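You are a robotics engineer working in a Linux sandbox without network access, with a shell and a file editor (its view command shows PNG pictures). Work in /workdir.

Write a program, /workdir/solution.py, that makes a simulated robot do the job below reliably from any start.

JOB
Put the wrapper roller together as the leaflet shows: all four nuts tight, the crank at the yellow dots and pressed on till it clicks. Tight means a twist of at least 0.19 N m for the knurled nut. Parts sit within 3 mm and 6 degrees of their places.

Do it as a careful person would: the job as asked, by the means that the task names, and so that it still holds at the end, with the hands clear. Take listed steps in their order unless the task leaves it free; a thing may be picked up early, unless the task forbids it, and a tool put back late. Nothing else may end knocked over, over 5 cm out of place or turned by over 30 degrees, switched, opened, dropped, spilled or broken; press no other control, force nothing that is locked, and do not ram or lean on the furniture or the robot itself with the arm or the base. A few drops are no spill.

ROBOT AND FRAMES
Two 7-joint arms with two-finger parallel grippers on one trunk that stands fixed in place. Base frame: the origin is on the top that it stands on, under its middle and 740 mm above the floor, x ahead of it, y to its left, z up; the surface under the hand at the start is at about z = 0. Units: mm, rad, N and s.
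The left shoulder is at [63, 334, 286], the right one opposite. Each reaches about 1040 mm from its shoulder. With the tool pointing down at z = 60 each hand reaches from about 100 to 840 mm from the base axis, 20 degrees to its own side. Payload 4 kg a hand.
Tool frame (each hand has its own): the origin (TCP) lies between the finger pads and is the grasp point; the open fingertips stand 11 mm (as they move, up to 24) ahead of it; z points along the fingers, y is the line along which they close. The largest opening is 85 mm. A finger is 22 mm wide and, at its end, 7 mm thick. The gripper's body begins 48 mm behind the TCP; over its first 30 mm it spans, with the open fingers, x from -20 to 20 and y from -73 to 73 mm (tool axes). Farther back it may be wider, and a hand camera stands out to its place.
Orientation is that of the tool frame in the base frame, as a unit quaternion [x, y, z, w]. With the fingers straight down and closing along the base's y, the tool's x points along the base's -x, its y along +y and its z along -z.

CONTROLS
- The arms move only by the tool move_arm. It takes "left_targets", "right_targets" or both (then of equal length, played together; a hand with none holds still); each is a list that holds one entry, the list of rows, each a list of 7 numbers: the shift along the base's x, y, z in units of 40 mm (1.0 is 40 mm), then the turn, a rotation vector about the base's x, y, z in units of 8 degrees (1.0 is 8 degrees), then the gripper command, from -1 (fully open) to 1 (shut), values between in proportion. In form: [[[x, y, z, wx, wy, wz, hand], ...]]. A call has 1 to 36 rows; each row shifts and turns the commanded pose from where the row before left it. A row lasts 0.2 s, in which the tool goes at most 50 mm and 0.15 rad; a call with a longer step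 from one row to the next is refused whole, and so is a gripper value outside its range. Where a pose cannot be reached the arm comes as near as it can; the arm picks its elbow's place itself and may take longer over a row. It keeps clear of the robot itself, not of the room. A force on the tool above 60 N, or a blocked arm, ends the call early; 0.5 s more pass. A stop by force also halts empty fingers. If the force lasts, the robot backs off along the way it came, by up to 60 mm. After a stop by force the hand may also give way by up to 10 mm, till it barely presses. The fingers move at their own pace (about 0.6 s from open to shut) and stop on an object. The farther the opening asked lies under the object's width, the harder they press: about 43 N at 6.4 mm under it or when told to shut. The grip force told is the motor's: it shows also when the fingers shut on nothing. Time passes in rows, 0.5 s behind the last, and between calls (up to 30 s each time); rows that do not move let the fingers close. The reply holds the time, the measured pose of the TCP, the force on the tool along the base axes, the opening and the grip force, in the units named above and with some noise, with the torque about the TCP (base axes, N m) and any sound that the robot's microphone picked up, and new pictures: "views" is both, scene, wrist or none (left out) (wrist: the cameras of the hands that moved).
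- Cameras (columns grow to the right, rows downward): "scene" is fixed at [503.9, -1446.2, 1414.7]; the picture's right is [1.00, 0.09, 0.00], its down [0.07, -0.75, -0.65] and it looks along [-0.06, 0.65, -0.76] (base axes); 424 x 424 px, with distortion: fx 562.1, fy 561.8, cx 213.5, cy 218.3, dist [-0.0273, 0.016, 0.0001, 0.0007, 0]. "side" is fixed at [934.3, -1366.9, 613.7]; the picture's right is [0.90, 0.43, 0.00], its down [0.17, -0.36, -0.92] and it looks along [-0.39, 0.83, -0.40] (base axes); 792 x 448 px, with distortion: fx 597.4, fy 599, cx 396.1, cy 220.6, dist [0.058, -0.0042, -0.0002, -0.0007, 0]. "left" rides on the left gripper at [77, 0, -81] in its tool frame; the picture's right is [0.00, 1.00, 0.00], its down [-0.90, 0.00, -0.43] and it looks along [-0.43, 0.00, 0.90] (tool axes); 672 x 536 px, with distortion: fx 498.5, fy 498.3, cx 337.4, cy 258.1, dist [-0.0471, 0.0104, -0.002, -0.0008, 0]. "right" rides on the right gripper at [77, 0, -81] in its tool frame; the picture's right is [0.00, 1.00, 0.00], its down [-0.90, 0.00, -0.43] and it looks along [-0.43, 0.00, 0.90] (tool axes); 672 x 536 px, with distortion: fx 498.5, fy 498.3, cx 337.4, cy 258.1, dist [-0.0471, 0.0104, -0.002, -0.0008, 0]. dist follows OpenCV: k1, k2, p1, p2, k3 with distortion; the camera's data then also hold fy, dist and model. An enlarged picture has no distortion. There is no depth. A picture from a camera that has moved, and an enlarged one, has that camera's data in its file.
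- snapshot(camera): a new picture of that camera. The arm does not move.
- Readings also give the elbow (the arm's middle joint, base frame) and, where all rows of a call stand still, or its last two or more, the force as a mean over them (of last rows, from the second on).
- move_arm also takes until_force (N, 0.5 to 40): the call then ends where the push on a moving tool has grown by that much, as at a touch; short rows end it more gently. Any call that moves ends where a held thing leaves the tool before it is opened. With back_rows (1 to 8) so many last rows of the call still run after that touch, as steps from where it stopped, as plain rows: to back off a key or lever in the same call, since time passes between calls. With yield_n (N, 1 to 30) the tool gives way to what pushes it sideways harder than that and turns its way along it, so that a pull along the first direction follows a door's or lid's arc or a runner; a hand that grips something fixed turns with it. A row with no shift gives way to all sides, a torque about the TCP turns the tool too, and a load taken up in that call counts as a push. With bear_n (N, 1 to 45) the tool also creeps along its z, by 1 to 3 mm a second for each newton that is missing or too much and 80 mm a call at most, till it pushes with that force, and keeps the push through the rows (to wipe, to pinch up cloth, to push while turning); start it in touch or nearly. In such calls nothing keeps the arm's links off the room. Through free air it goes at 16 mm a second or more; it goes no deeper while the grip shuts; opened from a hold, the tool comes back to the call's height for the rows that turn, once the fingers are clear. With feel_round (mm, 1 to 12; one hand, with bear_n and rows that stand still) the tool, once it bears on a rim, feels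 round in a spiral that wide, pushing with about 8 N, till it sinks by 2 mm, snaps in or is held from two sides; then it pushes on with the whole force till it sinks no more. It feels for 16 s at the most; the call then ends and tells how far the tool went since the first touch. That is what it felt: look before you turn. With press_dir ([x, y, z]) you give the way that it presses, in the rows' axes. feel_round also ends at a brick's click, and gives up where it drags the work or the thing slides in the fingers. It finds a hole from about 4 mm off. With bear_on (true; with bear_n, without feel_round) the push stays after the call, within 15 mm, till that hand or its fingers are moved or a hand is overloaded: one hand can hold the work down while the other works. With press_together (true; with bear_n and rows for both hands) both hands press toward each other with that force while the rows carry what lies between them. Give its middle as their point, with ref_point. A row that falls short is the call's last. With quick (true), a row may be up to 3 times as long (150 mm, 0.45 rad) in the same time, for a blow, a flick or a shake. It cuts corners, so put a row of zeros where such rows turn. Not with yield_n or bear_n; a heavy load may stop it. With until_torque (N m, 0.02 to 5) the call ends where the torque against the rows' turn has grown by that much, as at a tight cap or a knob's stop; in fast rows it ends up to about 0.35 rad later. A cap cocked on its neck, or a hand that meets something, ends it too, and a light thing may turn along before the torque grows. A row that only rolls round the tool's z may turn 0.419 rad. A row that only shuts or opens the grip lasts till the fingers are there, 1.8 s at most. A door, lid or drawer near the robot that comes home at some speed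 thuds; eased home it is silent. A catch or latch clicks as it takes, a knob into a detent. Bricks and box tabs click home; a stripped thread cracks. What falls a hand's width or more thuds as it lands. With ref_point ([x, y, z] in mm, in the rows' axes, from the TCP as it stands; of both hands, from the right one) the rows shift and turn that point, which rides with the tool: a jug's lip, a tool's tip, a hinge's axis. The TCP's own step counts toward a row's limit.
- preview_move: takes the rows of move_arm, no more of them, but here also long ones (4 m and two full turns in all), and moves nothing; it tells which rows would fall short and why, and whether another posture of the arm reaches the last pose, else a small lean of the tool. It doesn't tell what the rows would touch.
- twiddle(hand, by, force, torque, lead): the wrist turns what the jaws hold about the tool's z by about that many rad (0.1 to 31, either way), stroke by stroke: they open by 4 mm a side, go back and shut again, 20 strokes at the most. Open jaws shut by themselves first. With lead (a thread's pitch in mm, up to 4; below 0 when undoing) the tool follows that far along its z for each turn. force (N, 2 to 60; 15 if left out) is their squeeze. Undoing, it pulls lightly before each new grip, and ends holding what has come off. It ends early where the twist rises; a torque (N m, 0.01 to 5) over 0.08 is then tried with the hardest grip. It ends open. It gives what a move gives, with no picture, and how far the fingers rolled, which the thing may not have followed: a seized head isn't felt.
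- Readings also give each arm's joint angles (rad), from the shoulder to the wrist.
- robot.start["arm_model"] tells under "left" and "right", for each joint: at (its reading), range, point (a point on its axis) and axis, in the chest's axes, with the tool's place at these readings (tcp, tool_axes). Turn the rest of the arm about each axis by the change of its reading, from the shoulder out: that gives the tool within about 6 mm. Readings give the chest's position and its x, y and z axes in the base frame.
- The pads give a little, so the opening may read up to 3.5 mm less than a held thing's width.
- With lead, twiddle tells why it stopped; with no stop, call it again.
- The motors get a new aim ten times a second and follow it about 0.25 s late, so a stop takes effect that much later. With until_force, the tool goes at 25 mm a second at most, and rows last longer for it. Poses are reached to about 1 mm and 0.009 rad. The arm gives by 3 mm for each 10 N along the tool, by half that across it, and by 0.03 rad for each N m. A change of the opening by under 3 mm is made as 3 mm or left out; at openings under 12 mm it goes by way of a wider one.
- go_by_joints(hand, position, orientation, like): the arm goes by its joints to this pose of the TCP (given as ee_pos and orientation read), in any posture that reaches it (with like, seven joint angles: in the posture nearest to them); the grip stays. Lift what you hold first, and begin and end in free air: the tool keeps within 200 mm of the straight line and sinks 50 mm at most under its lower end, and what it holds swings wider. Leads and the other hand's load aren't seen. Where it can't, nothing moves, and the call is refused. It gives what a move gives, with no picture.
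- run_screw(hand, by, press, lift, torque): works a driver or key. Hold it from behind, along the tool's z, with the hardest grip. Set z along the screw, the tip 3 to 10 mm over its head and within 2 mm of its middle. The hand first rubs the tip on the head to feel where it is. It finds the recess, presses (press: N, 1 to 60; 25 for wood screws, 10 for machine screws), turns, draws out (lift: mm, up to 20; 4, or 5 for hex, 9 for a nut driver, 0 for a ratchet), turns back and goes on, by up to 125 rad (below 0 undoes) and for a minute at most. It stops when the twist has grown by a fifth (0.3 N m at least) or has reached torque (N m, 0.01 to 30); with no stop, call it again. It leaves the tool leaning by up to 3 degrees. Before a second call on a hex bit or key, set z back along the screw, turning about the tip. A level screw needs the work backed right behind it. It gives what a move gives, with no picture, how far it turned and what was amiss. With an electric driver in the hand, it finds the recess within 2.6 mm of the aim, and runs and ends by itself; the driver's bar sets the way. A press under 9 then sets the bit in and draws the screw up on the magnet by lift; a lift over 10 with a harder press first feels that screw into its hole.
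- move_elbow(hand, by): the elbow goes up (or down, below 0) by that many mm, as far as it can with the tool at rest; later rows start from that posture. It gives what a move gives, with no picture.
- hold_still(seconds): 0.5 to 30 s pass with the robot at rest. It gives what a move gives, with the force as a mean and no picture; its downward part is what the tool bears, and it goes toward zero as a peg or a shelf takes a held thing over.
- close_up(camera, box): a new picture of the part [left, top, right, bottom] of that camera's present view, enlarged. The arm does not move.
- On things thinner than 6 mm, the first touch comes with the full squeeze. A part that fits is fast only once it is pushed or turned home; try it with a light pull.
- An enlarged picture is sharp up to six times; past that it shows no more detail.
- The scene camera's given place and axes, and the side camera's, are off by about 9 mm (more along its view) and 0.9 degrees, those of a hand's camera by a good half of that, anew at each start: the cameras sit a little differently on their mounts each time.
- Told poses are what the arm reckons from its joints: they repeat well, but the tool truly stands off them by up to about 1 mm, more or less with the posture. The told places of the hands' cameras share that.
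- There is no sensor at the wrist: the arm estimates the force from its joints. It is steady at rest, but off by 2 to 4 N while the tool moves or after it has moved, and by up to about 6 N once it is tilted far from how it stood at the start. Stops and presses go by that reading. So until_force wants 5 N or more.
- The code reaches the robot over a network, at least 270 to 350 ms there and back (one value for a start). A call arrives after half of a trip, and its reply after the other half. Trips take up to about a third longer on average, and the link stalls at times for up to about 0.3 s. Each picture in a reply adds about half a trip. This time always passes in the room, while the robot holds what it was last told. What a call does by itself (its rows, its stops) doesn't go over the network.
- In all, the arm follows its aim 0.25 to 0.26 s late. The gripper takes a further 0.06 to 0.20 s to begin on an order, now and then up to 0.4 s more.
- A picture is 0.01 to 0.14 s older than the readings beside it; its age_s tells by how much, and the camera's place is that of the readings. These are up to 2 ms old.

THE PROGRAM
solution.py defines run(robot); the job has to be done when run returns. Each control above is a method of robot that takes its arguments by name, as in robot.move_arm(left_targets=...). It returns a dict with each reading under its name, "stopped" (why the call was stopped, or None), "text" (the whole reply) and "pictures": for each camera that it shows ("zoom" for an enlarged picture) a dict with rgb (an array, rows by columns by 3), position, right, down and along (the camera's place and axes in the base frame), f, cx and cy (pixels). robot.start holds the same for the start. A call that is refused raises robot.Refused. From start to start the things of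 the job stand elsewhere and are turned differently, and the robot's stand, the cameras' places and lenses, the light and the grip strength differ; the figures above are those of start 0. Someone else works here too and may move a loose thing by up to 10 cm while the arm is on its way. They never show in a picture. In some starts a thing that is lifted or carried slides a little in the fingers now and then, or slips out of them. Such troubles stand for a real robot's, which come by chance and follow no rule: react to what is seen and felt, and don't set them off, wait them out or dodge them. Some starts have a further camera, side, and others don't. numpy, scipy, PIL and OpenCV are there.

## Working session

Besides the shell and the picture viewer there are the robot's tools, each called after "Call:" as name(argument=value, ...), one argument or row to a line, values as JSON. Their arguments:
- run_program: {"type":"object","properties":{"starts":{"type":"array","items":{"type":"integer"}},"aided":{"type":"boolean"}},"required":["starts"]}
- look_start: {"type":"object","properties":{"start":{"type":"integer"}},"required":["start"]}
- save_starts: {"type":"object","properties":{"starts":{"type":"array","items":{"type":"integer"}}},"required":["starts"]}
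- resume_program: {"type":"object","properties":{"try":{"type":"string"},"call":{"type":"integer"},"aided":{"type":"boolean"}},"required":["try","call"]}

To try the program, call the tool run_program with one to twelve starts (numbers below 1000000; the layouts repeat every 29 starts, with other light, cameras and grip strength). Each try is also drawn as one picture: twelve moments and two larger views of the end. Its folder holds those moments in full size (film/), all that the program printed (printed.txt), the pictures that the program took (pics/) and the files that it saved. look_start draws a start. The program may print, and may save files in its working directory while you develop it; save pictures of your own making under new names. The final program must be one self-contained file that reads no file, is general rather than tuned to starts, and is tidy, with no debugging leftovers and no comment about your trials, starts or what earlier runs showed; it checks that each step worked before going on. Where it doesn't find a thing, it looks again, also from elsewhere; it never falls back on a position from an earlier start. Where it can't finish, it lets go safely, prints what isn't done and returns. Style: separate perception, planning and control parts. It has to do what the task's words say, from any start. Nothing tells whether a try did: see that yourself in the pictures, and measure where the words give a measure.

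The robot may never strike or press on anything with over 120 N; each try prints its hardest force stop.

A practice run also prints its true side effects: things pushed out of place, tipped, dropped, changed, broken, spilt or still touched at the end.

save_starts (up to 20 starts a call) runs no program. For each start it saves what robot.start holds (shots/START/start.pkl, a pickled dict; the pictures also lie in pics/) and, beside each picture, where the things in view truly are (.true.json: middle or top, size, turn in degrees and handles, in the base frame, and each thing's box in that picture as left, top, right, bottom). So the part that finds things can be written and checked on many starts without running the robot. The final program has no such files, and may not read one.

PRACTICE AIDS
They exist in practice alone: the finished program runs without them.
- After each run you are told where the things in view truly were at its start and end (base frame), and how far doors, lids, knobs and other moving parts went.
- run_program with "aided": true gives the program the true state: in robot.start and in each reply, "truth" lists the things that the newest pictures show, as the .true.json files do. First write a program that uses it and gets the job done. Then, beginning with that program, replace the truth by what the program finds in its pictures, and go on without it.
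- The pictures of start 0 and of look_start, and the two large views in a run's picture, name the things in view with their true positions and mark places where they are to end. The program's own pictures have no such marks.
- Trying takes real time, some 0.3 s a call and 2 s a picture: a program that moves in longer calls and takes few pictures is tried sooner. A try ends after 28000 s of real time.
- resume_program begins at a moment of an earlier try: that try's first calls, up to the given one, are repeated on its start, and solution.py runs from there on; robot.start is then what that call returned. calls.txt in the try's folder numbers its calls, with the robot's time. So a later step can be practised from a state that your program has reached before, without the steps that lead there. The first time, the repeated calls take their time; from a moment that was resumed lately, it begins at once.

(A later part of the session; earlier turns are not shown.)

```bash
cd /workdir && cat runs/014_start10/log.txt | head -150 && wc -l src/*.py x_dev.py
```

```text
calibrated [ 5.37 -0.37 -1.25] [0.93 0.77 0.83 0.81 0.88 0.83] [ 356.82 -385.78    0.  ]
survey 530 ['block', 'crank']
survey 398 ['block', 'crank']
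survey 303 ['block', 'crank']
survey 194 ['block']
survey 138 ['block']
survey 66 ['block']
survey 37 ['block']
survey 24 ['block']
survey 18 ['block']
survey 15 ['block']
survey 10 ['block']
survey 3 ['block']
survey 0 ['block']
== CHECKPOINT 0 call 79 t 165.2 real 74
STEP plain frame
  pick frame [ 389.05 -537.84   44.2 ] off [-0.21 -0.48 -0.  ] -0.08 support 0.89 lean 0
   settle [ 0.16 -0.19 -0.34] [ 0.15 -0.06  0.18]
  gap 18.0 25.2 [ 1.4 -0.3  2. ]
  load [-0.46 -0.16  1.  ] [-0.25  0.07 -0.21] 0.91 18.0
   plate [0.03 0.32 0.62] [-0.01 -0.03  0.01] 0.83
  line up [-0.69 -0.43 -4.48] [-0.16 -0.04 -0.12]
   settle [ 0.01  0.07 -0.58] [-0.06  0.   -0.12]
   settle [ 0.01 -0.03  0.52] [ 0.31  0.03 -0.12]
   settle [0.01 0.07 0.32] [-0.25  0.17 -0.12]
   settle [-0.29 -0.23  0.32] [ 0.11  0.2  -0.12]
   settle [ 0.01 -0.33 -0.18] [-0.07 -0.25  0.39]
  load [ 0.   -0.02  0.08] [-0.02  0.05  0.05] 0.9 18.0
   plate [0.06 0.5  0.53] [-0.01 -0.03  0.01] 0.81
  line up [ 0.09 -0.1  -0.6 ] [-0.14 -0.1  -0.06]
   stopped stopped in row 4 (right hand): the force on the tool changed by as much as was asked; the commanded pose now lies on the row's line, as far along as the tool got
  pushed [  0.04  -0.18 101.3 ] [0.14 0.1  0.06] [ 0.9 -2.6 -0.8] [ 0.33 -0.06  0.  ]
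  load [ 0.02 -0.14 -0.06] [ 0.12 -0.01  0.03] 0.93 18.0
   plate [-0.01  0.42  0.67] [-0.02 -0.04  0.01] 0.81
  line up [ 0.23 -0.1   0.35] [-0.23 -0.2  -0.03]
   stopped stopped in row 5 (right hand): the force on the tool changed by as much as was asked; the commanded pose now lies on the row's line, as far along as the tool got
  pushed [-0.2  -0.66  0.95] [0.23 0.2  0.03] [-0.3 -0.9 -1.2] [ 0.19 -0.2   0.05]
== CHECKPOINT 1 call 123 t 241.8 real 107
STEP dotted frame
  pick frame [ 228.9  -300.95   44.2 ] off [-0.15  0.32 -0.  ] 0.03 support 0.82 lean 10
   settle [-0.1   0.6   0.13] [ 0.03  0.03 -0.08]
   settle [-0.1  -0.1   0.33] [0.06 0.05 0.38]
   settle [-0.1  -0.4  -0.87] [ 0.13  0.07 -0.09]
   settle [-0.1   0.7   0.03] [ 0.13  0.07 -0.09]
   settle [-0.2  -0.2   0.23] [ 0.13  0.07 -0.09]
  gap 18.0 25.3 [ 0.1 -1.8  3.8]
  load [-1.74  0.11  0.94] [-0.64 -0.06  0.01] 0.89 18.0
   plate [ 0.41 -0.19 -0.1 ] [-0.03 -0.02  0.1 ] 0.8
  line up [-0.33 -0.87 -7.39] [-0.85 -0.75  0.23]
   settle [-0.43  0.13 -0.49] [-0.09 -0.05 -0.41]
   settle [ 0.27 -0.17  0.01] [-0.02 -0.04  0.11]
   settle [ 0.27 -0.17  0.01] [-0.02 -0.04  0.11]
   settle [-0.43 -0.07 -0.09] [ 0.14  0.29 -0.37]
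   settle [-0.43 -0.07 -0.29] [0.26 0.2  0.14]
  load [-0.02 -0.    0.11] [-0.01  0.05 -0.07] 0.89 18.0
   plate [ 0.47 -0.04  0.11] [-0.01 -0.01  0.07] 0.81
  line up [0.52 0.69 1.27] [-0.25 -0.31  0.08]
   settle [ 0.02 -0.41 -0.23] [-0.05  0.15 -0.03]
   settle [ 0.02 -0.41 -0.23] [-0.05  0.15 -0.03]
   settle [ 0.02  0.19 -0.33] [ 0.19 -0.13  0.02]
  load [-0.02 -0.02  0.04] [ 0.02  0.01 -0.02] 0.89 18.0
   plate [ 0.51  0.05 -0.02] [-0.02 -0.02  0.06] 0.78
  line up [-0.2  -0.05 -0.39] [ 0.2  -0.12 -0.01]
   stopped stopped in row 5 (right hand): the force on the tool changed by as much as was asked; the commanded pose now lies on the row's line, as far along as the tool got
  pushed [ 0.27 -0.    1.59] [-0.2   0.12  0.01] [-1.4 -1.5  0. ] [-0.01 -0.2   0.01]
  load [ 0.1  -0.03 -0.04] [ 0.04  0.04 -0.03] 0.89 18.0
   plate [ 0.32 -0.16 -0.1 ] [-0.02 -0.01  0.1 ] 0.78
  line up [0.16 0.17 0.58] [ 0.26 -0.11  0.01]
   stopped stopped in row 4 (right hand): the force on the tool changed by as much as was asked; the commanded pose now lies on the row's line, as far along as the tool got
  pushed [  0.32  -0.52 102.12] [-0.26  0.11 -0.01] [ 1.  -0.3 -1.6] [-0.2   0.09  0.  ]
  load [ 0.11 -0.02 -0.01] [0.01 0.12 0.02] 0.89 18.0
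   plate [ 0.32 -0.19 -0.06] [-0.02 -0.    0.07] 0.8
  line up [-0.    0.16  0.06] [ 0.34 -0.18  0.01]
   stopped stopped in row 4 (right hand): the force on the tool changed by as much as was asked; the commanded pose now lies on the row's line, as far along as the tool got
  pushed [  0.2   -0.32 102.04] [-0.34  0.18 -0.01] [-0.5 -0.9 -1.4] [ 0.05 -0.07 -0.02]
  load [ 0.05 -0.   -0.04] [0.   0.03 0.01] 0.89 18.0
   plate [ 0.37 -0.18 -0.04] [-0.02 -0.01  0.08] 0.79
  line up [-0.14  0.38  0.04] [ 0.37 -0.21  0.02]
   settle [-0.14  0.38  0.04] [ 0.37 -0.21  0.02]
   settle [-0.14 -0.62 -0.16] [ 0.05  0.29 -0.12]
   settle [-0.04 -0.42  0.34] [-0.25 -0.21 -0.07]
   settle [ 0.26  0.58 -0.06] [-0.07  0.24 -0.03]
   settle [ 0.16 -0.42 -0.26] [ 0.13  0.07 -0.02]
  load [ 0.05 -0.05  0.02] [ 0.03  0.04 -0.  ] 0.89 18.0
   plate [ 0.54  0.13 -0.08] [-0.02 -0.    0.07] 0.75
  line up [ 0.11 -0.25 -0.49] [ 0.18  0.07 -0.03]
   stopped stopped in row 5 (right hand): the force on the tool changed by as much as was asked; the commanded pose now lies on the row's line, as far along as the tool got
  pushed [ 0.28 -0.01  1.79] [-0.18 -0.07  0.03] [-0.9 -0.4 -2.4] [-0.08 -0.18 -0.03]
Traceback (most recent call last):
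  File "solution.py", line 1609, in run
    log('STEP',step.name); job.do(step); save(job,robot,str(i+1))
                           ~~~~~~^^^^^^
  File "solution.py", line 1560, in do
    self.attempt(step)
    ~~~~~~~~~~~~^^^^^^
  File "solution.py", line 1541, in attempt
    hand.insert(step)
    ~~~~~~~~~~~^^^^^^
  File "solution.py", line 1465, in insert
    raise Setback(f"the {step.name} does not go in")
<run_path>.Setback: the dotted frame does not go in

  183 src/a_geometry.py
  212 src/b_models.py
  273 src/c_perception.py
  159 src/d_finding.py
  309 src/e_planning.py
  109 src/f_control.py
  220 src/g_hand.py
  101 src/h_job.py
   44 x_dev.py
 1610 total
```

```bash
cd /workdir && cat x_dev.py build.py && cat src/a_geometry.py src/b_models.py
```

```text
import pickle,time,json,os,sys,traceback
np.set_printoptions(precision=2,suppress=True,linewidth=200)
CFG=json.load(open('/workdir/cfg.json'))
_log=open('log.txt','w')
def log(*w):
    print(*[round(float(x),2) if isinstance(x,(float,np.floating)) else x for x in w],file=_log,flush=True)
class Counted:
    def __init__(s,robot,n=0):
        s.r,s.n,s.start,s.Refused=robot,n,robot.start,robot.Refused; s.last=robot.start
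    def __getattr__(s,name):
        f=getattr(s.r,name)
        def call(**k):
            s.n+=1
            r=f(**k)
            if 'time_s' in r: s.last=r
            return r
        return call
SH={'stand':None,'plate':PLATE,'cradle':CRADLE,'leaflet':LEAFLET,'wall':WALL,**{k:p.shape for k,p in PARTS.items()}}
def enc(b): return b and (b.kind,b.pose)
def dec(e): return e and Body(SH[e[0]],e[1],e[0])
def save(job,robot,tag):
    w=job.world
    d=dict(n=robot.n,room=[enc(b) for b in w.room[1:]],plate=enc(w.plate),loose=[enc(b) for b in w.loose],fitted={k:enc(b) for k,b in w.fitted.items()},grey=job.grey,side=job.hand.side,
      hands={h.side:dict(err=h.mount_error,load=enc(h.load),width=h.width,aim=h.arm.aim,command=h.arm.command,reading={k:v for k,v in robot.last.items() if k!='pictures'}) for h in (job.left,job.right)},start=robot.start)
    pickle.dump(d,open(f'ck_{tag}.pkl','wb')); log('== CHECKPOINT',tag,'call',robot.n,'t',robot.last['time_s'],'real',round(time.time()-T0))
def restore(robot,path):
    d=pickle.load(open(path,'rb')); robot.start=d['start']; robot.n=d['n']; job=Job(robot); w=job.world
    w.room+=[dec(e) for e in d['room']]; w.plate=dec(d['plate']); w.loose+=[dec(e) for e in d['loose']]; w.fitted.update({k:dec(e) for k,e in d['fitted'].items()}); job.grey=d['grey']
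    for h in (job.left,job.right):
        e=d['hands'][h.side]; h.mount_error,h.load,h.width=e['err'],dec(e['load']),e['width']; h.arm.aim,h.arm.command,h.arm.reading=e['aim'],e['command'],e['reading']; robot.last=e['reading']
        if h.side==d['side']: job.hand=h
    return job
T0=time.time()
def run(robot):
    robot=Counted(robot)
    try:
        if CFG.get('resume'): job=restore(robot,'/workdir/runs/'+CFG['resume'])
        else: job=Job(robot); job.prepare(); save(job,robot,'0')
        for i,step in enumerate(STEPS[:CFG.get('steps',99)]):
            if step.name not in job.world.fitted:
                log('STEP',step.name); job.do(step); save(job,robot,str(i+1))
        if CFG.get('extra'): exec(open('/workdir/'+CFG['extra']).read(),dict(globals(),job=job,robot=robot))
    except Exception as e:
        log(traceback.format_exc()[-900:]); print('FAILED',repr(e))
import glob,sys,re
src=''.join(open(f).read() for f in sorted(glob.glob('/workdir/src/*.py')))
open('/workdir/lib.py','w').write(src)
if len(sys.argv)>1:
    open('/workdir/solution.py','w').write(src+('' if sys.argv[1]=='final' else '\n\n'+open(sys.argv[1]).read()))
import functools
import itertools
from dataclasses import dataclass, field

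import cv2
import numpy as np
from scipy.optimize import least_squares
from scipy.spatial import ConvexHull
from scipy.spatial.transform import Rotation

# ======================================================================================
# GEOMETRY: poses are 4 x 4 matrices, lengths are mm, angles are rad
# ======================================================================================

X, Y, Z = np.eye(3)
DEG = np.pi / 180


def log(*words):
    pass


def pose(position=(0, 0, 0), turn=(0, 0, 0)):
    """The pose with this origin and this rotation (a rotation vector or a matrix)."""
    turn = np.asarray(turn, float)
    result = np.eye(4)
    result[:3, :3] = turn if turn.ndim == 2 else cv2.Rodrigues(turn)[0]
    result[:3, 3] = position
    return result


def spin(axis, angle):
    return pose(turn=np.asarray(axis, float) * angle)


def inverse(a):
    return pose(-a[:3, :3].T @ a[:3, 3], a[:3, :3].T)


def place(a, points):
    return np.asarray(points, float) @ a[:3, :3].T + a[:3, 3]


def rotation_between(a, b):
    """The rotation vector, in the base's axes, that turns pose a into pose b."""
    return Rotation.from_matrix(b[:3, :3] @ a[:3, :3].T).as_rotvec()


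def pose_error(a, b):
    """The shift and the turn that take pose a to pose b."""
    return np.r_[b[:3, 3] - a[:3, 3], rotation_between(a, b)]


def heading(a):
    return np.arctan2(a[1, 0], a[0, 0])


def wrap(angle):
    return (angle + np.pi) % (2 * np.pi) - np.pi


def norm(v):
    return np.linalg.norm(v, axis=-1)


def unit(v):
    v = np.asarray(v, float)
    return v / np.maximum(norm(v), 1e-12)[..., None]


def nudged(a, step, about):
    """Pose a, turned by step[3:] about a point and shifted by step[:3]."""
    return pose(about + step[:3], step[3:]) @ pose(-about) @ a


def across(axis):
    """Two unit vectors at right angles to an axis and to each other."""
    first = unit(np.cross(axis, Z if abs(axis[2]) < 0.9 else Y))
    return first, np.cross(axis, first)


def circle(centre, axis, radius, count):
    """Points on a circle, and its direction at each."""
    first, second = across(axis)
    angle = np.arange(count)[:, None] * 2 * np.pi / count
    return (centre + radius * (np.cos(angle) * first + np.sin(angle) * second),
            np.cos(angle) * second - np.sin(angle) * first)


def box(xs, ys, zs):
    return np.array(list(itertools.product(xs, ys, zs)), float)


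def prism(xs, profile):
    """A convex (y, z) profile drawn out along x."""
    return np.array([(x, y, z) for x in xs for y, z in profile], float)


def mirrored(corners, axis):
    return [corners, corners * (1 - 2 * axis)]


class Shape:
    """A rigid thing made of convex blocks and cylinders, with the edges that a camera may see.

    A cylinder is (one end, the other end, radius); a ring is a drawn circle (centre, axis, radius).
    """

    def __init__(self, blocks=(), cylinders=(), rings=(), pitch=1.5):
        self.cylinders = [(np.array(a, float), np.array(b, float), r) for a, b, r in cylinders]
        self.pitch = pitch
        self.pieces = list(blocks) + [
            np.vstack([circle(end, unit(b - a), r, 16)[0] for end in (a, b)]) for a, b, r in self.cylinders]
        faces = [np.unique(ConvexHull(piece).equations.round(6), axis=0) for piece in self.pieces]
        self.planes = np.tile([0, 0, 0, -1.0], (len(faces), max(map(len, faces)), 1))
        for planes, face in zip(self.planes, faces):
            planes[:len(face)] = face
        self.corners = np.vstack(self.pieces)
        self.centre = (self.corners.min(0) + self.corners.max(0)) / 2
        self.radius = norm(self.corners - self.centre).max()
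        self.middles = np.array([piece.mean(0) for piece in self.pieces])
        self.radii = np.array([norm(piece - piece.mean(0)).max() for piece in self.pieces])
        lines = [line for piece, face in zip(blocks, faces) for line in self._creases(piece, face)]
        lines += [circle(np.array(c, float), axis, r, max(12, int(2 * np.pi * r / pitch))) for c, axis, r in rings]
        self.points = np.vstack([p for p, _ in lines] + [np.zeros((0, 3))])
        self.directions = np.vstack([d for _, d in lines] + [np.zeros((0, 3))])

    def _samples(self, a, b):
        count = max(1, int(norm(b - a) / self.pitch))
        share = (np.arange(count)[:, None] + 0.5) / count
        return a + share * (b - a), np.tile(unit(b - a), (count, 1))

    def _creases(self, piece, face):
        """Samples of a block's edges, without those that lie flat against another block."""
        touching = np.abs(piece @ face[:, :3].T + face[:, 3]) < 1e-3
        for i, j in itertools.combinations(range(len(piece)), 2):
            if np.sum(touching[i] & touching[j]) >= 2:
                points, directions = self._samples(piece[i], piece[j])
                probes = circle(np.zeros(3), directions[0], 0.1, 25)[0]
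                filled = (self.distance((points[:, None] + probes).reshape(-1, 3)) < 0).reshape(-1, 25).sum(1)
                keep = (np.abs(filled - 12.5) > 1.2) & (filled < 23)
                yield points[keep], directions[keep]

    def skin(self):
        """Points spread over the surface, for tests of clearance."""
        spacing, layers = np.clip(2.5 * self.pitch, 4, 14), []
        for piece in self.pieces:
            for a, b, c in piece[ConvexHull(piece).simplices]:
                count = int(max(norm(b - a), norm(c - a), norm(c - b)) / spacing) + 1
                i, j = np.array([(i, j) for i in range(count + 1) for j in range(count + 1 - i)]).T[..., None] / count
                layers.append(a + i * (b - a) + j * (c - a))
        points = np.vstack([self.corners] + layers)
        return points[np.unique(np.round(points / (0.7 * spacing)), axis=0, return_index=True)[1]]

    def distance(self, points):
        """A lower bound of how far points lie outside; below 0 inside."""
        return (self.planes[..., :3] @ points.T + self.planes[..., 3:]).max(1).min(0)

    def hides(self, eye, points, margin=-0.15):
        """Which points the shape, grown by a margin, hides from an eye."""
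        normals = self.planes[..., :3]
        height = normals @ eye + self.planes[..., 3] - margin * norm(normals)
        rate = normals @ (points - eye).T
        rate[np.abs(rate) < 1e-9] = 1e-9
        crossing = -height[..., None] / rate
        enter = np.where(rate < 0, crossing, 0).max(1)
        leave = np.where(rate > 0, crossing, 1).min(1)
        return (enter < np.minimum(leave, 1)).any(0)

    def edges(self, eye):
        """The edge samples that an eye sees, with the flanks of the cylinders: (points, directions)."""
        lines = [(self.points, self.directions)]
        for a, b, radius in self.cylinders:
            axis = unit(b - a)
            toward = eye - a - axis * ((eye - a) @ axis)
            cosine = radius / max(norm(toward), 1.01 * radius)
            for side in (-1, 1):
                out = radius * (cosine * unit(toward) + side * np.sqrt(1 - cosine ** 2) * np.cross(axis, unit(toward)))
                lines.append(self._samples(a + out, b + out))
        points, directions = np.vstack([p for p, _ in lines]), np.vstack([d for _, d in lines])
        seen = ~self.hides(eye, points)
        return points[seen], directions[seen]


# ======================================================================================
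# MODELS: the parts, the plate and the robot
# A part's x runs along the rollers and its z up when it is in its place. The plate's
# x points to the yellow dots, and its origin lies on the table under its middle.
# ======================================================================================

PLATE_TOP = 12.0
FRAME_X, ROD_Y, ROD_TOP = 85.0, 30.0, 130.0
PEG_X, PEG_Y, PEG_TOP = 40.0, 55.0, 26.0
DOTS = np.array([(85.2, -62.2, PLATE_TOP), (85.2, 62.2, PLATE_TOP)])
FRAME_HEIGHT, SLOT_FLOOR = 88.4, 22.0
BLOCK_HEIGHT, BLOCK_AXIS = 33.0, 25.6
BAR_HEIGHT, NUT_HEIGHT = 12.0, 14.0
RAMP_LOW, RAMP_HIGH = 35.0, 58.0
SHAFT_END, CRANK_THROW = 120.0, 44.0
CRADLE_AXIS, CRADLE_PITCH = 29.0, 70.0


def plate_shape():
    rods = [(x, y) for x in (-FRAME_X, FRAME_X) for y in (-ROD_Y, ROD_Y)]
    pegs = [(x, y) for x in (-PEG_X, PEG_X) for y in (-PEG_Y, PEG_Y)]
    return Shape([box((-102.9, 102.9), (-79.6, 79.6), (0, PLATE_TOP))],
                 [((*p, PLATE_TOP), (*p, ROD_TOP - 1), 2.9) for p in rods]
                 + [((*p, PLATE_TOP), (*p, PEG_TOP - 1), 3.5) for p in pegs],
                 [(dot, Z, 8.0) for dot in DOTS] + [((*p, PEG_TOP), Z, 2.75) for p in pegs]
                 + [((*p, ROD_TOP), Z, 1.95) for p in rods], pitch=2.5)


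def frame_shape():
    post = prism((-9, 9), [(12.5, 0), (41, 0), (41, FRAME_HEIGHT), (14.5, FRAME_HEIGHT), (12.5, FRAME_HEIGHT - 3)])
    return Shape(mirrored(post, Y) + [box((-9, 9), (-12.5, 12.5), (0, SLOT_FLOOR))],
                 rings=[((0, y, FRAME_HEIGHT), Z, 4.0) for y in (-ROD_Y, ROD_Y)])


def block_shape():
    cheek = prism((-13, 13), [(5.4, 0), (12, 0), (12, BLOCK_HEIGHT), (7.4, BLOCK_HEIGHT), (5.4, BLOCK_HEIGHT - 3)])
    flanges = [f for pair in mirrored(box((9.75, 13), (12, 16.5), (0, BLOCK_HEIGHT)), Y) for f in mirrored(pair, X)]
    return Shape(mirrored(cheek, Y) + flanges + [box((-13, 13), (-5.4, 5.4), (0, BLOCK_AXIS - 5))], pitch=1.2)


def bar_shape():
    return Shape([box((-9, 9), (-41, 41), (0, BAR_HEIGHT))],
                 rings=[((0, y, BAR_HEIGHT), Z, 4.0) for y in (-ROD_Y, ROD_Y)])


def nut_shape():
    return Shape(cylinders=[((0, 0, 0.2), (0, 0, NUT_HEIGHT - 0.2), 12.8)],
                 rings=[((0, 0, z), Z, r) for z in (0, NUT_HEIGHT) for r in (12.5, 4.15)], pitch=0.8)


def ramp_shape():
    return Shape([prism((-66, 66), [(-20, 0), (20, 0), (20, RAMP_HIGH), (-20, RAMP_LOW)])], pitch=2)


def roller_shape(end):
    """A roller about its axis; its gear is at -x."""
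    return Shape(cylinders=[(-69 * X, 69 * X, 16), (-100 * X, (end - 1) * X, 5), (-109 * X, -100 * X, 16.5)],
                 rings=[(x * X, X, r) for x, r in ((-69.3, 16), (69.3, 16), (end, 4), (-100, 16.5), (-109, 16.5))])


def crank_shape():
    """The crank as it hangs, about the mouth of its hub."""
    low = -CRANK_THROW * Z
    return Shape([box((17, 22), (-9, 9), (-CRANK_THROW, 0))],
                 [(0 * X, 22 * X, 10), (low + 17 * X, low + 22 * X, 10), (low + 24 * X, low + 60.5 * X, 10)],
                 [(0 * X, X, 10), (0 * X, X, 5.5), (22 * X, X, 10), (low + 17 * X, X, 10), (low + 24 * X, X, 10),
                  (low + 60.5 * X, X, 10), (low + 62.5 * X, X, 8)], pitch=1.2)


def cradle_shape():
    """The rollers' cradle, about the table point midway between them."""
    half = CRADLE_PITCH / 2
    walls = [box((79.5, 91), (-half - 24.5, half + 24.5), (8, CRADLE_AXIS - 5))]
    walls += [box((79.5, 91), ys, (CRADLE_AXIS - 5, 32))
              for ys in ((-half - 24.5, -half - 6.2), (6.2 - half, half - 6.2), (half + 6.2, half + 24.5))]
    return Shape([box((-100, 100), (-half - 24.5, half + 24.5), (0, 8))] + [w for p in walls for w in mirrored(p, X)],
                 pitch=2.5)


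PLATE, CRADLE = plate_shape(), cradle_shape()
GEAR = Shape(cylinders=[(-109 * X, -100 * X, 16.5)])
LEAFLET = Shape([prism((-210, 210), [(0, 0), (165, 286), (165, 0)])], pitch=4)
WALL = Shape([box((-900, 900), (165, 300), (0, 900))], pitch=100)
CRADLE_Y, LEAFLET_Y = 165.0, 255.0


@dataclass
class Pinch:
    """Where a part may be gripped: the jaws close along an axis and reach down past a point by some depth."""
    point: tuple
    axis: np.ndarray
    width: float
    depth: float
    cost: float = 0.0


@dataclass
class Part:
    """A kind of part.

    It is sought by patches of its paint, of about this size and up to spread mm from its middle, and is
    taken as found with these shares of its edges and of its paint. It can be fitted after each of its
    turns, and may lie with any of its rests upward.
    """
    shape: Shape
    paint: str
    patch: float
    spread: float
    proof: tuple
    turns: list
    rests: list
    pinches: list


NO_TURN, HALF_TURN = [np.eye(4)], [np.eye(4), spin(Z, np.pi)]
ROLLER_PINCHES = [Pinch((x, 0, 0), Y, 32, 9, abs(x) / 50) for x in (0, -20, 20)]
PARTS = {
    "frame": Part(frame_shape(), "red", 36, 30, (0.65, 0.3), HALF_TURN, [Z, X, Y, -Z],
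                  [Pinch((0, y, 72), axis, width, 15, cost) for y in (-26.75, 26.75)
                   for axis, width, cost in ((X, 18, 0), (Y, 28.5, 0.6))]),
    "block": Part(block_shape(), "brass", 16, 14, (0.55, 0.15), HALF_TURN, [Z, X, Y, -Z],
                  [Pinch((0, 0, 24), X, 26, 9), Pinch((0, 0, 24), Y, 33, 9, 1.0)]),
    "bar": Part(bar_shape(), "black", 18, 35, (0.66, 0.15), HALF_TURN, [Z, X],
                [Pinch((0, y, 7), X, 18, 5) for y in (-30, 0, 30)]),
    "nut": Part(nut_shape(), "hole", 4.5, 7, (0.64, 0.02), [spin(Z, a * DEG) for a in range(0, 360, 30)], [Z, X],
                [Pinch((0, 0, 8), spin(Z, a * DEG)[:3, 0], 26, 6) for a in range(0, 180, 30)]),
    "ramp": Part(ramp_shape(), "wood", 44, 50, (0.72, 0.6), NO_TURN, [Z, Y, -Y],
                 [Pinch((x, 0, RAMP_LOW), Y, 40, 7, abs(x) / 50) for x in (0, -20, 20)]),
    "drive roller": Part(roller_shape(SHAFT_END), "brass", 12, 20, (0.5, 0), NO_TURN, [Z], ROLLER_PINCHES),
    "pressure roller": Part(roller_shape(100), "blue", 12, 20, (0.5, 0), NO_TURN, [Z], ROLLER_PINCHES),
    "crank": Part(crank_shape(), "black", 18, 40, (0.58, 0.25), [spin(X, -np.pi / 2), spin(X, np.pi / 2)], [Y, -Y],
                  [Pinch((40, 0, -CRANK_THROW), Z, 20, 8)]),
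}


@dataclass(eq=False)
class Step:
    """One part going to its seat on the plate.

    It comes from one way, and meets its guides (earlier steps, or else the plate) at entry mm from
    where it is let go; that is its seat, shifted by the release.
    """
    name: str
    kind: str
    seat: np.ndarray
    entry: float
    guides: tuple = ()
    way: tuple = (0, 0, 1)
    release: np.ndarray = field(default_factory=pose)


def leaflet_steps():
    """The steps in the leaflet's order."""
    ends = {"plain": -FRAME_X, "dotted": FRAME_X}
    frame_top = PLATE_TOP + FRAME_HEIGHT
    steps = [Step(f"{end} frame", "frame", pose((x, 0, PLATE_TOP)), ROD_TOP - PLATE_TOP) for end, x in ends.items()]
    for level, roller, z in (("lower", "drive roller", PLATE_TOP + SLOT_FLOOR),
                             ("upper", "pressure roller", PLATE_TOP + SLOT_FLOOR + BLOCK_HEIGHT)):
        blocks = [Step(f"{level} {end} block", "block", pose((x, 0, z)), frame_top - z, (f"{end} frame",))
                  for end, x in ends.items()]
        steps += blocks + [Step(roller, roller, pose((0, 0, z + BLOCK_AXIS)), BLOCK_HEIGHT - BLOCK_AXIS + 16.5,
                                tuple(block.name for block in blocks))]
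    steps += [Step(f"{end} bar", "bar", pose((x, 0, frame_top)), ROD_TOP - frame_top) for end, x in ends.items()]
    steps += [Step(f"{end} {side} nut", "nut", pose((x, y, frame_top + BAR_HEIGHT)), ROD_TOP - frame_top - BAR_HEIGHT)
              for end, x in ends.items() for side, y in (("front", -ROD_Y), ("back", ROD_Y))]
    steps += [Step(f"{side} ramp", "ramp", pose((0, y, PLATE_TOP)) @ spin(Z, turn), 7,
                   release=pose((0, 0, 8), 10 * DEG * X))
              for side, y, turn in (("front", -PEG_Y, 0), ("back", PEG_Y, np.pi))]
    hub = pose((SHAFT_END - 17, 0, PLATE_TOP + SLOT_FLOOR + BLOCK_AXIS))
    return steps + [Step("crank", "crank", hub, 17, ("drive roller",), (1, 0, 0))]


STEPS = leaflet_steps()

TOOL_DOWN = pose(turn=np.diag([-1.0, 1, -1]))
FULL_OPENING = 85.0


def tip_reach(opening):
    """How far the fingertips stand ahead of the TCP."""
    return np.sqrt(57.5 ** 2 - (opening / 2 - 5.7) ** 2) - 33.0


@functools.cache
def finger_shape(opening):
    """The fingers and their linkages in the tool frame, at an opening in whole mm."""
    face, tip = opening / 2, tip_reach(opening)
    knuckle = 62 + 11 * np.sqrt(opening / FULL_OPENING)
    finger = [box((-11, 11), (face, face + 7.5), (tip - 38, tip)),
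              box((-11, 11), (face + 7.5, face + 13.5), (tip - 40, tip - 5)),
              prism((-19.5, 19.5), [(face + 1.5, tip - 41), (face + 13, tip - 39), (20, -80), (7, -78)]),
              prism((-13.5, 13.5), [(face + 13, tip - 38), (face + 28, tip - 44), (face + 32, tip - 51),
                                    (knuckle, -73), (knuckle, -92), (30, -92)])]
    return Shape([piece for part in finger for piece in mirrored(part, Y)], pitch=12)


@functools.cache
def hand_shape(opening):
    """The whole gripper with its camera and the wrist."""
    body = [box((-20, 20), (-22, 22), (-80, -50)), box((-26, 26), (-44, 44), (-120, -75)),
            box((35, 97), (-14, 14), (-125, -76)), box((-60, -35), (-16, 16), (-122, -78)),
            box((25, 74), (-49, 49), (-170, -132))]
    return Shape(finger_shape(opening).pieces + body, [(-92 * Z, -145 * Z, 39), (-145 * Z, -355 * Z, 48)], pitch=12)


def stand_shape(shoulders):
    """The robot's fixed parts: the post in its middle and the arms' columns."""
    return Shape([box((-108, 70), (-30, 30), (80, 122))],
                 [((0, 0, 0), (0, 0, 85), 53), ((-4, 0, 110), (-200, 0, 820), 23)]
                 + [((x, y, 0), (x, y, z + 50), 50) for x, y, z in shoulders], pitch=12)
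```

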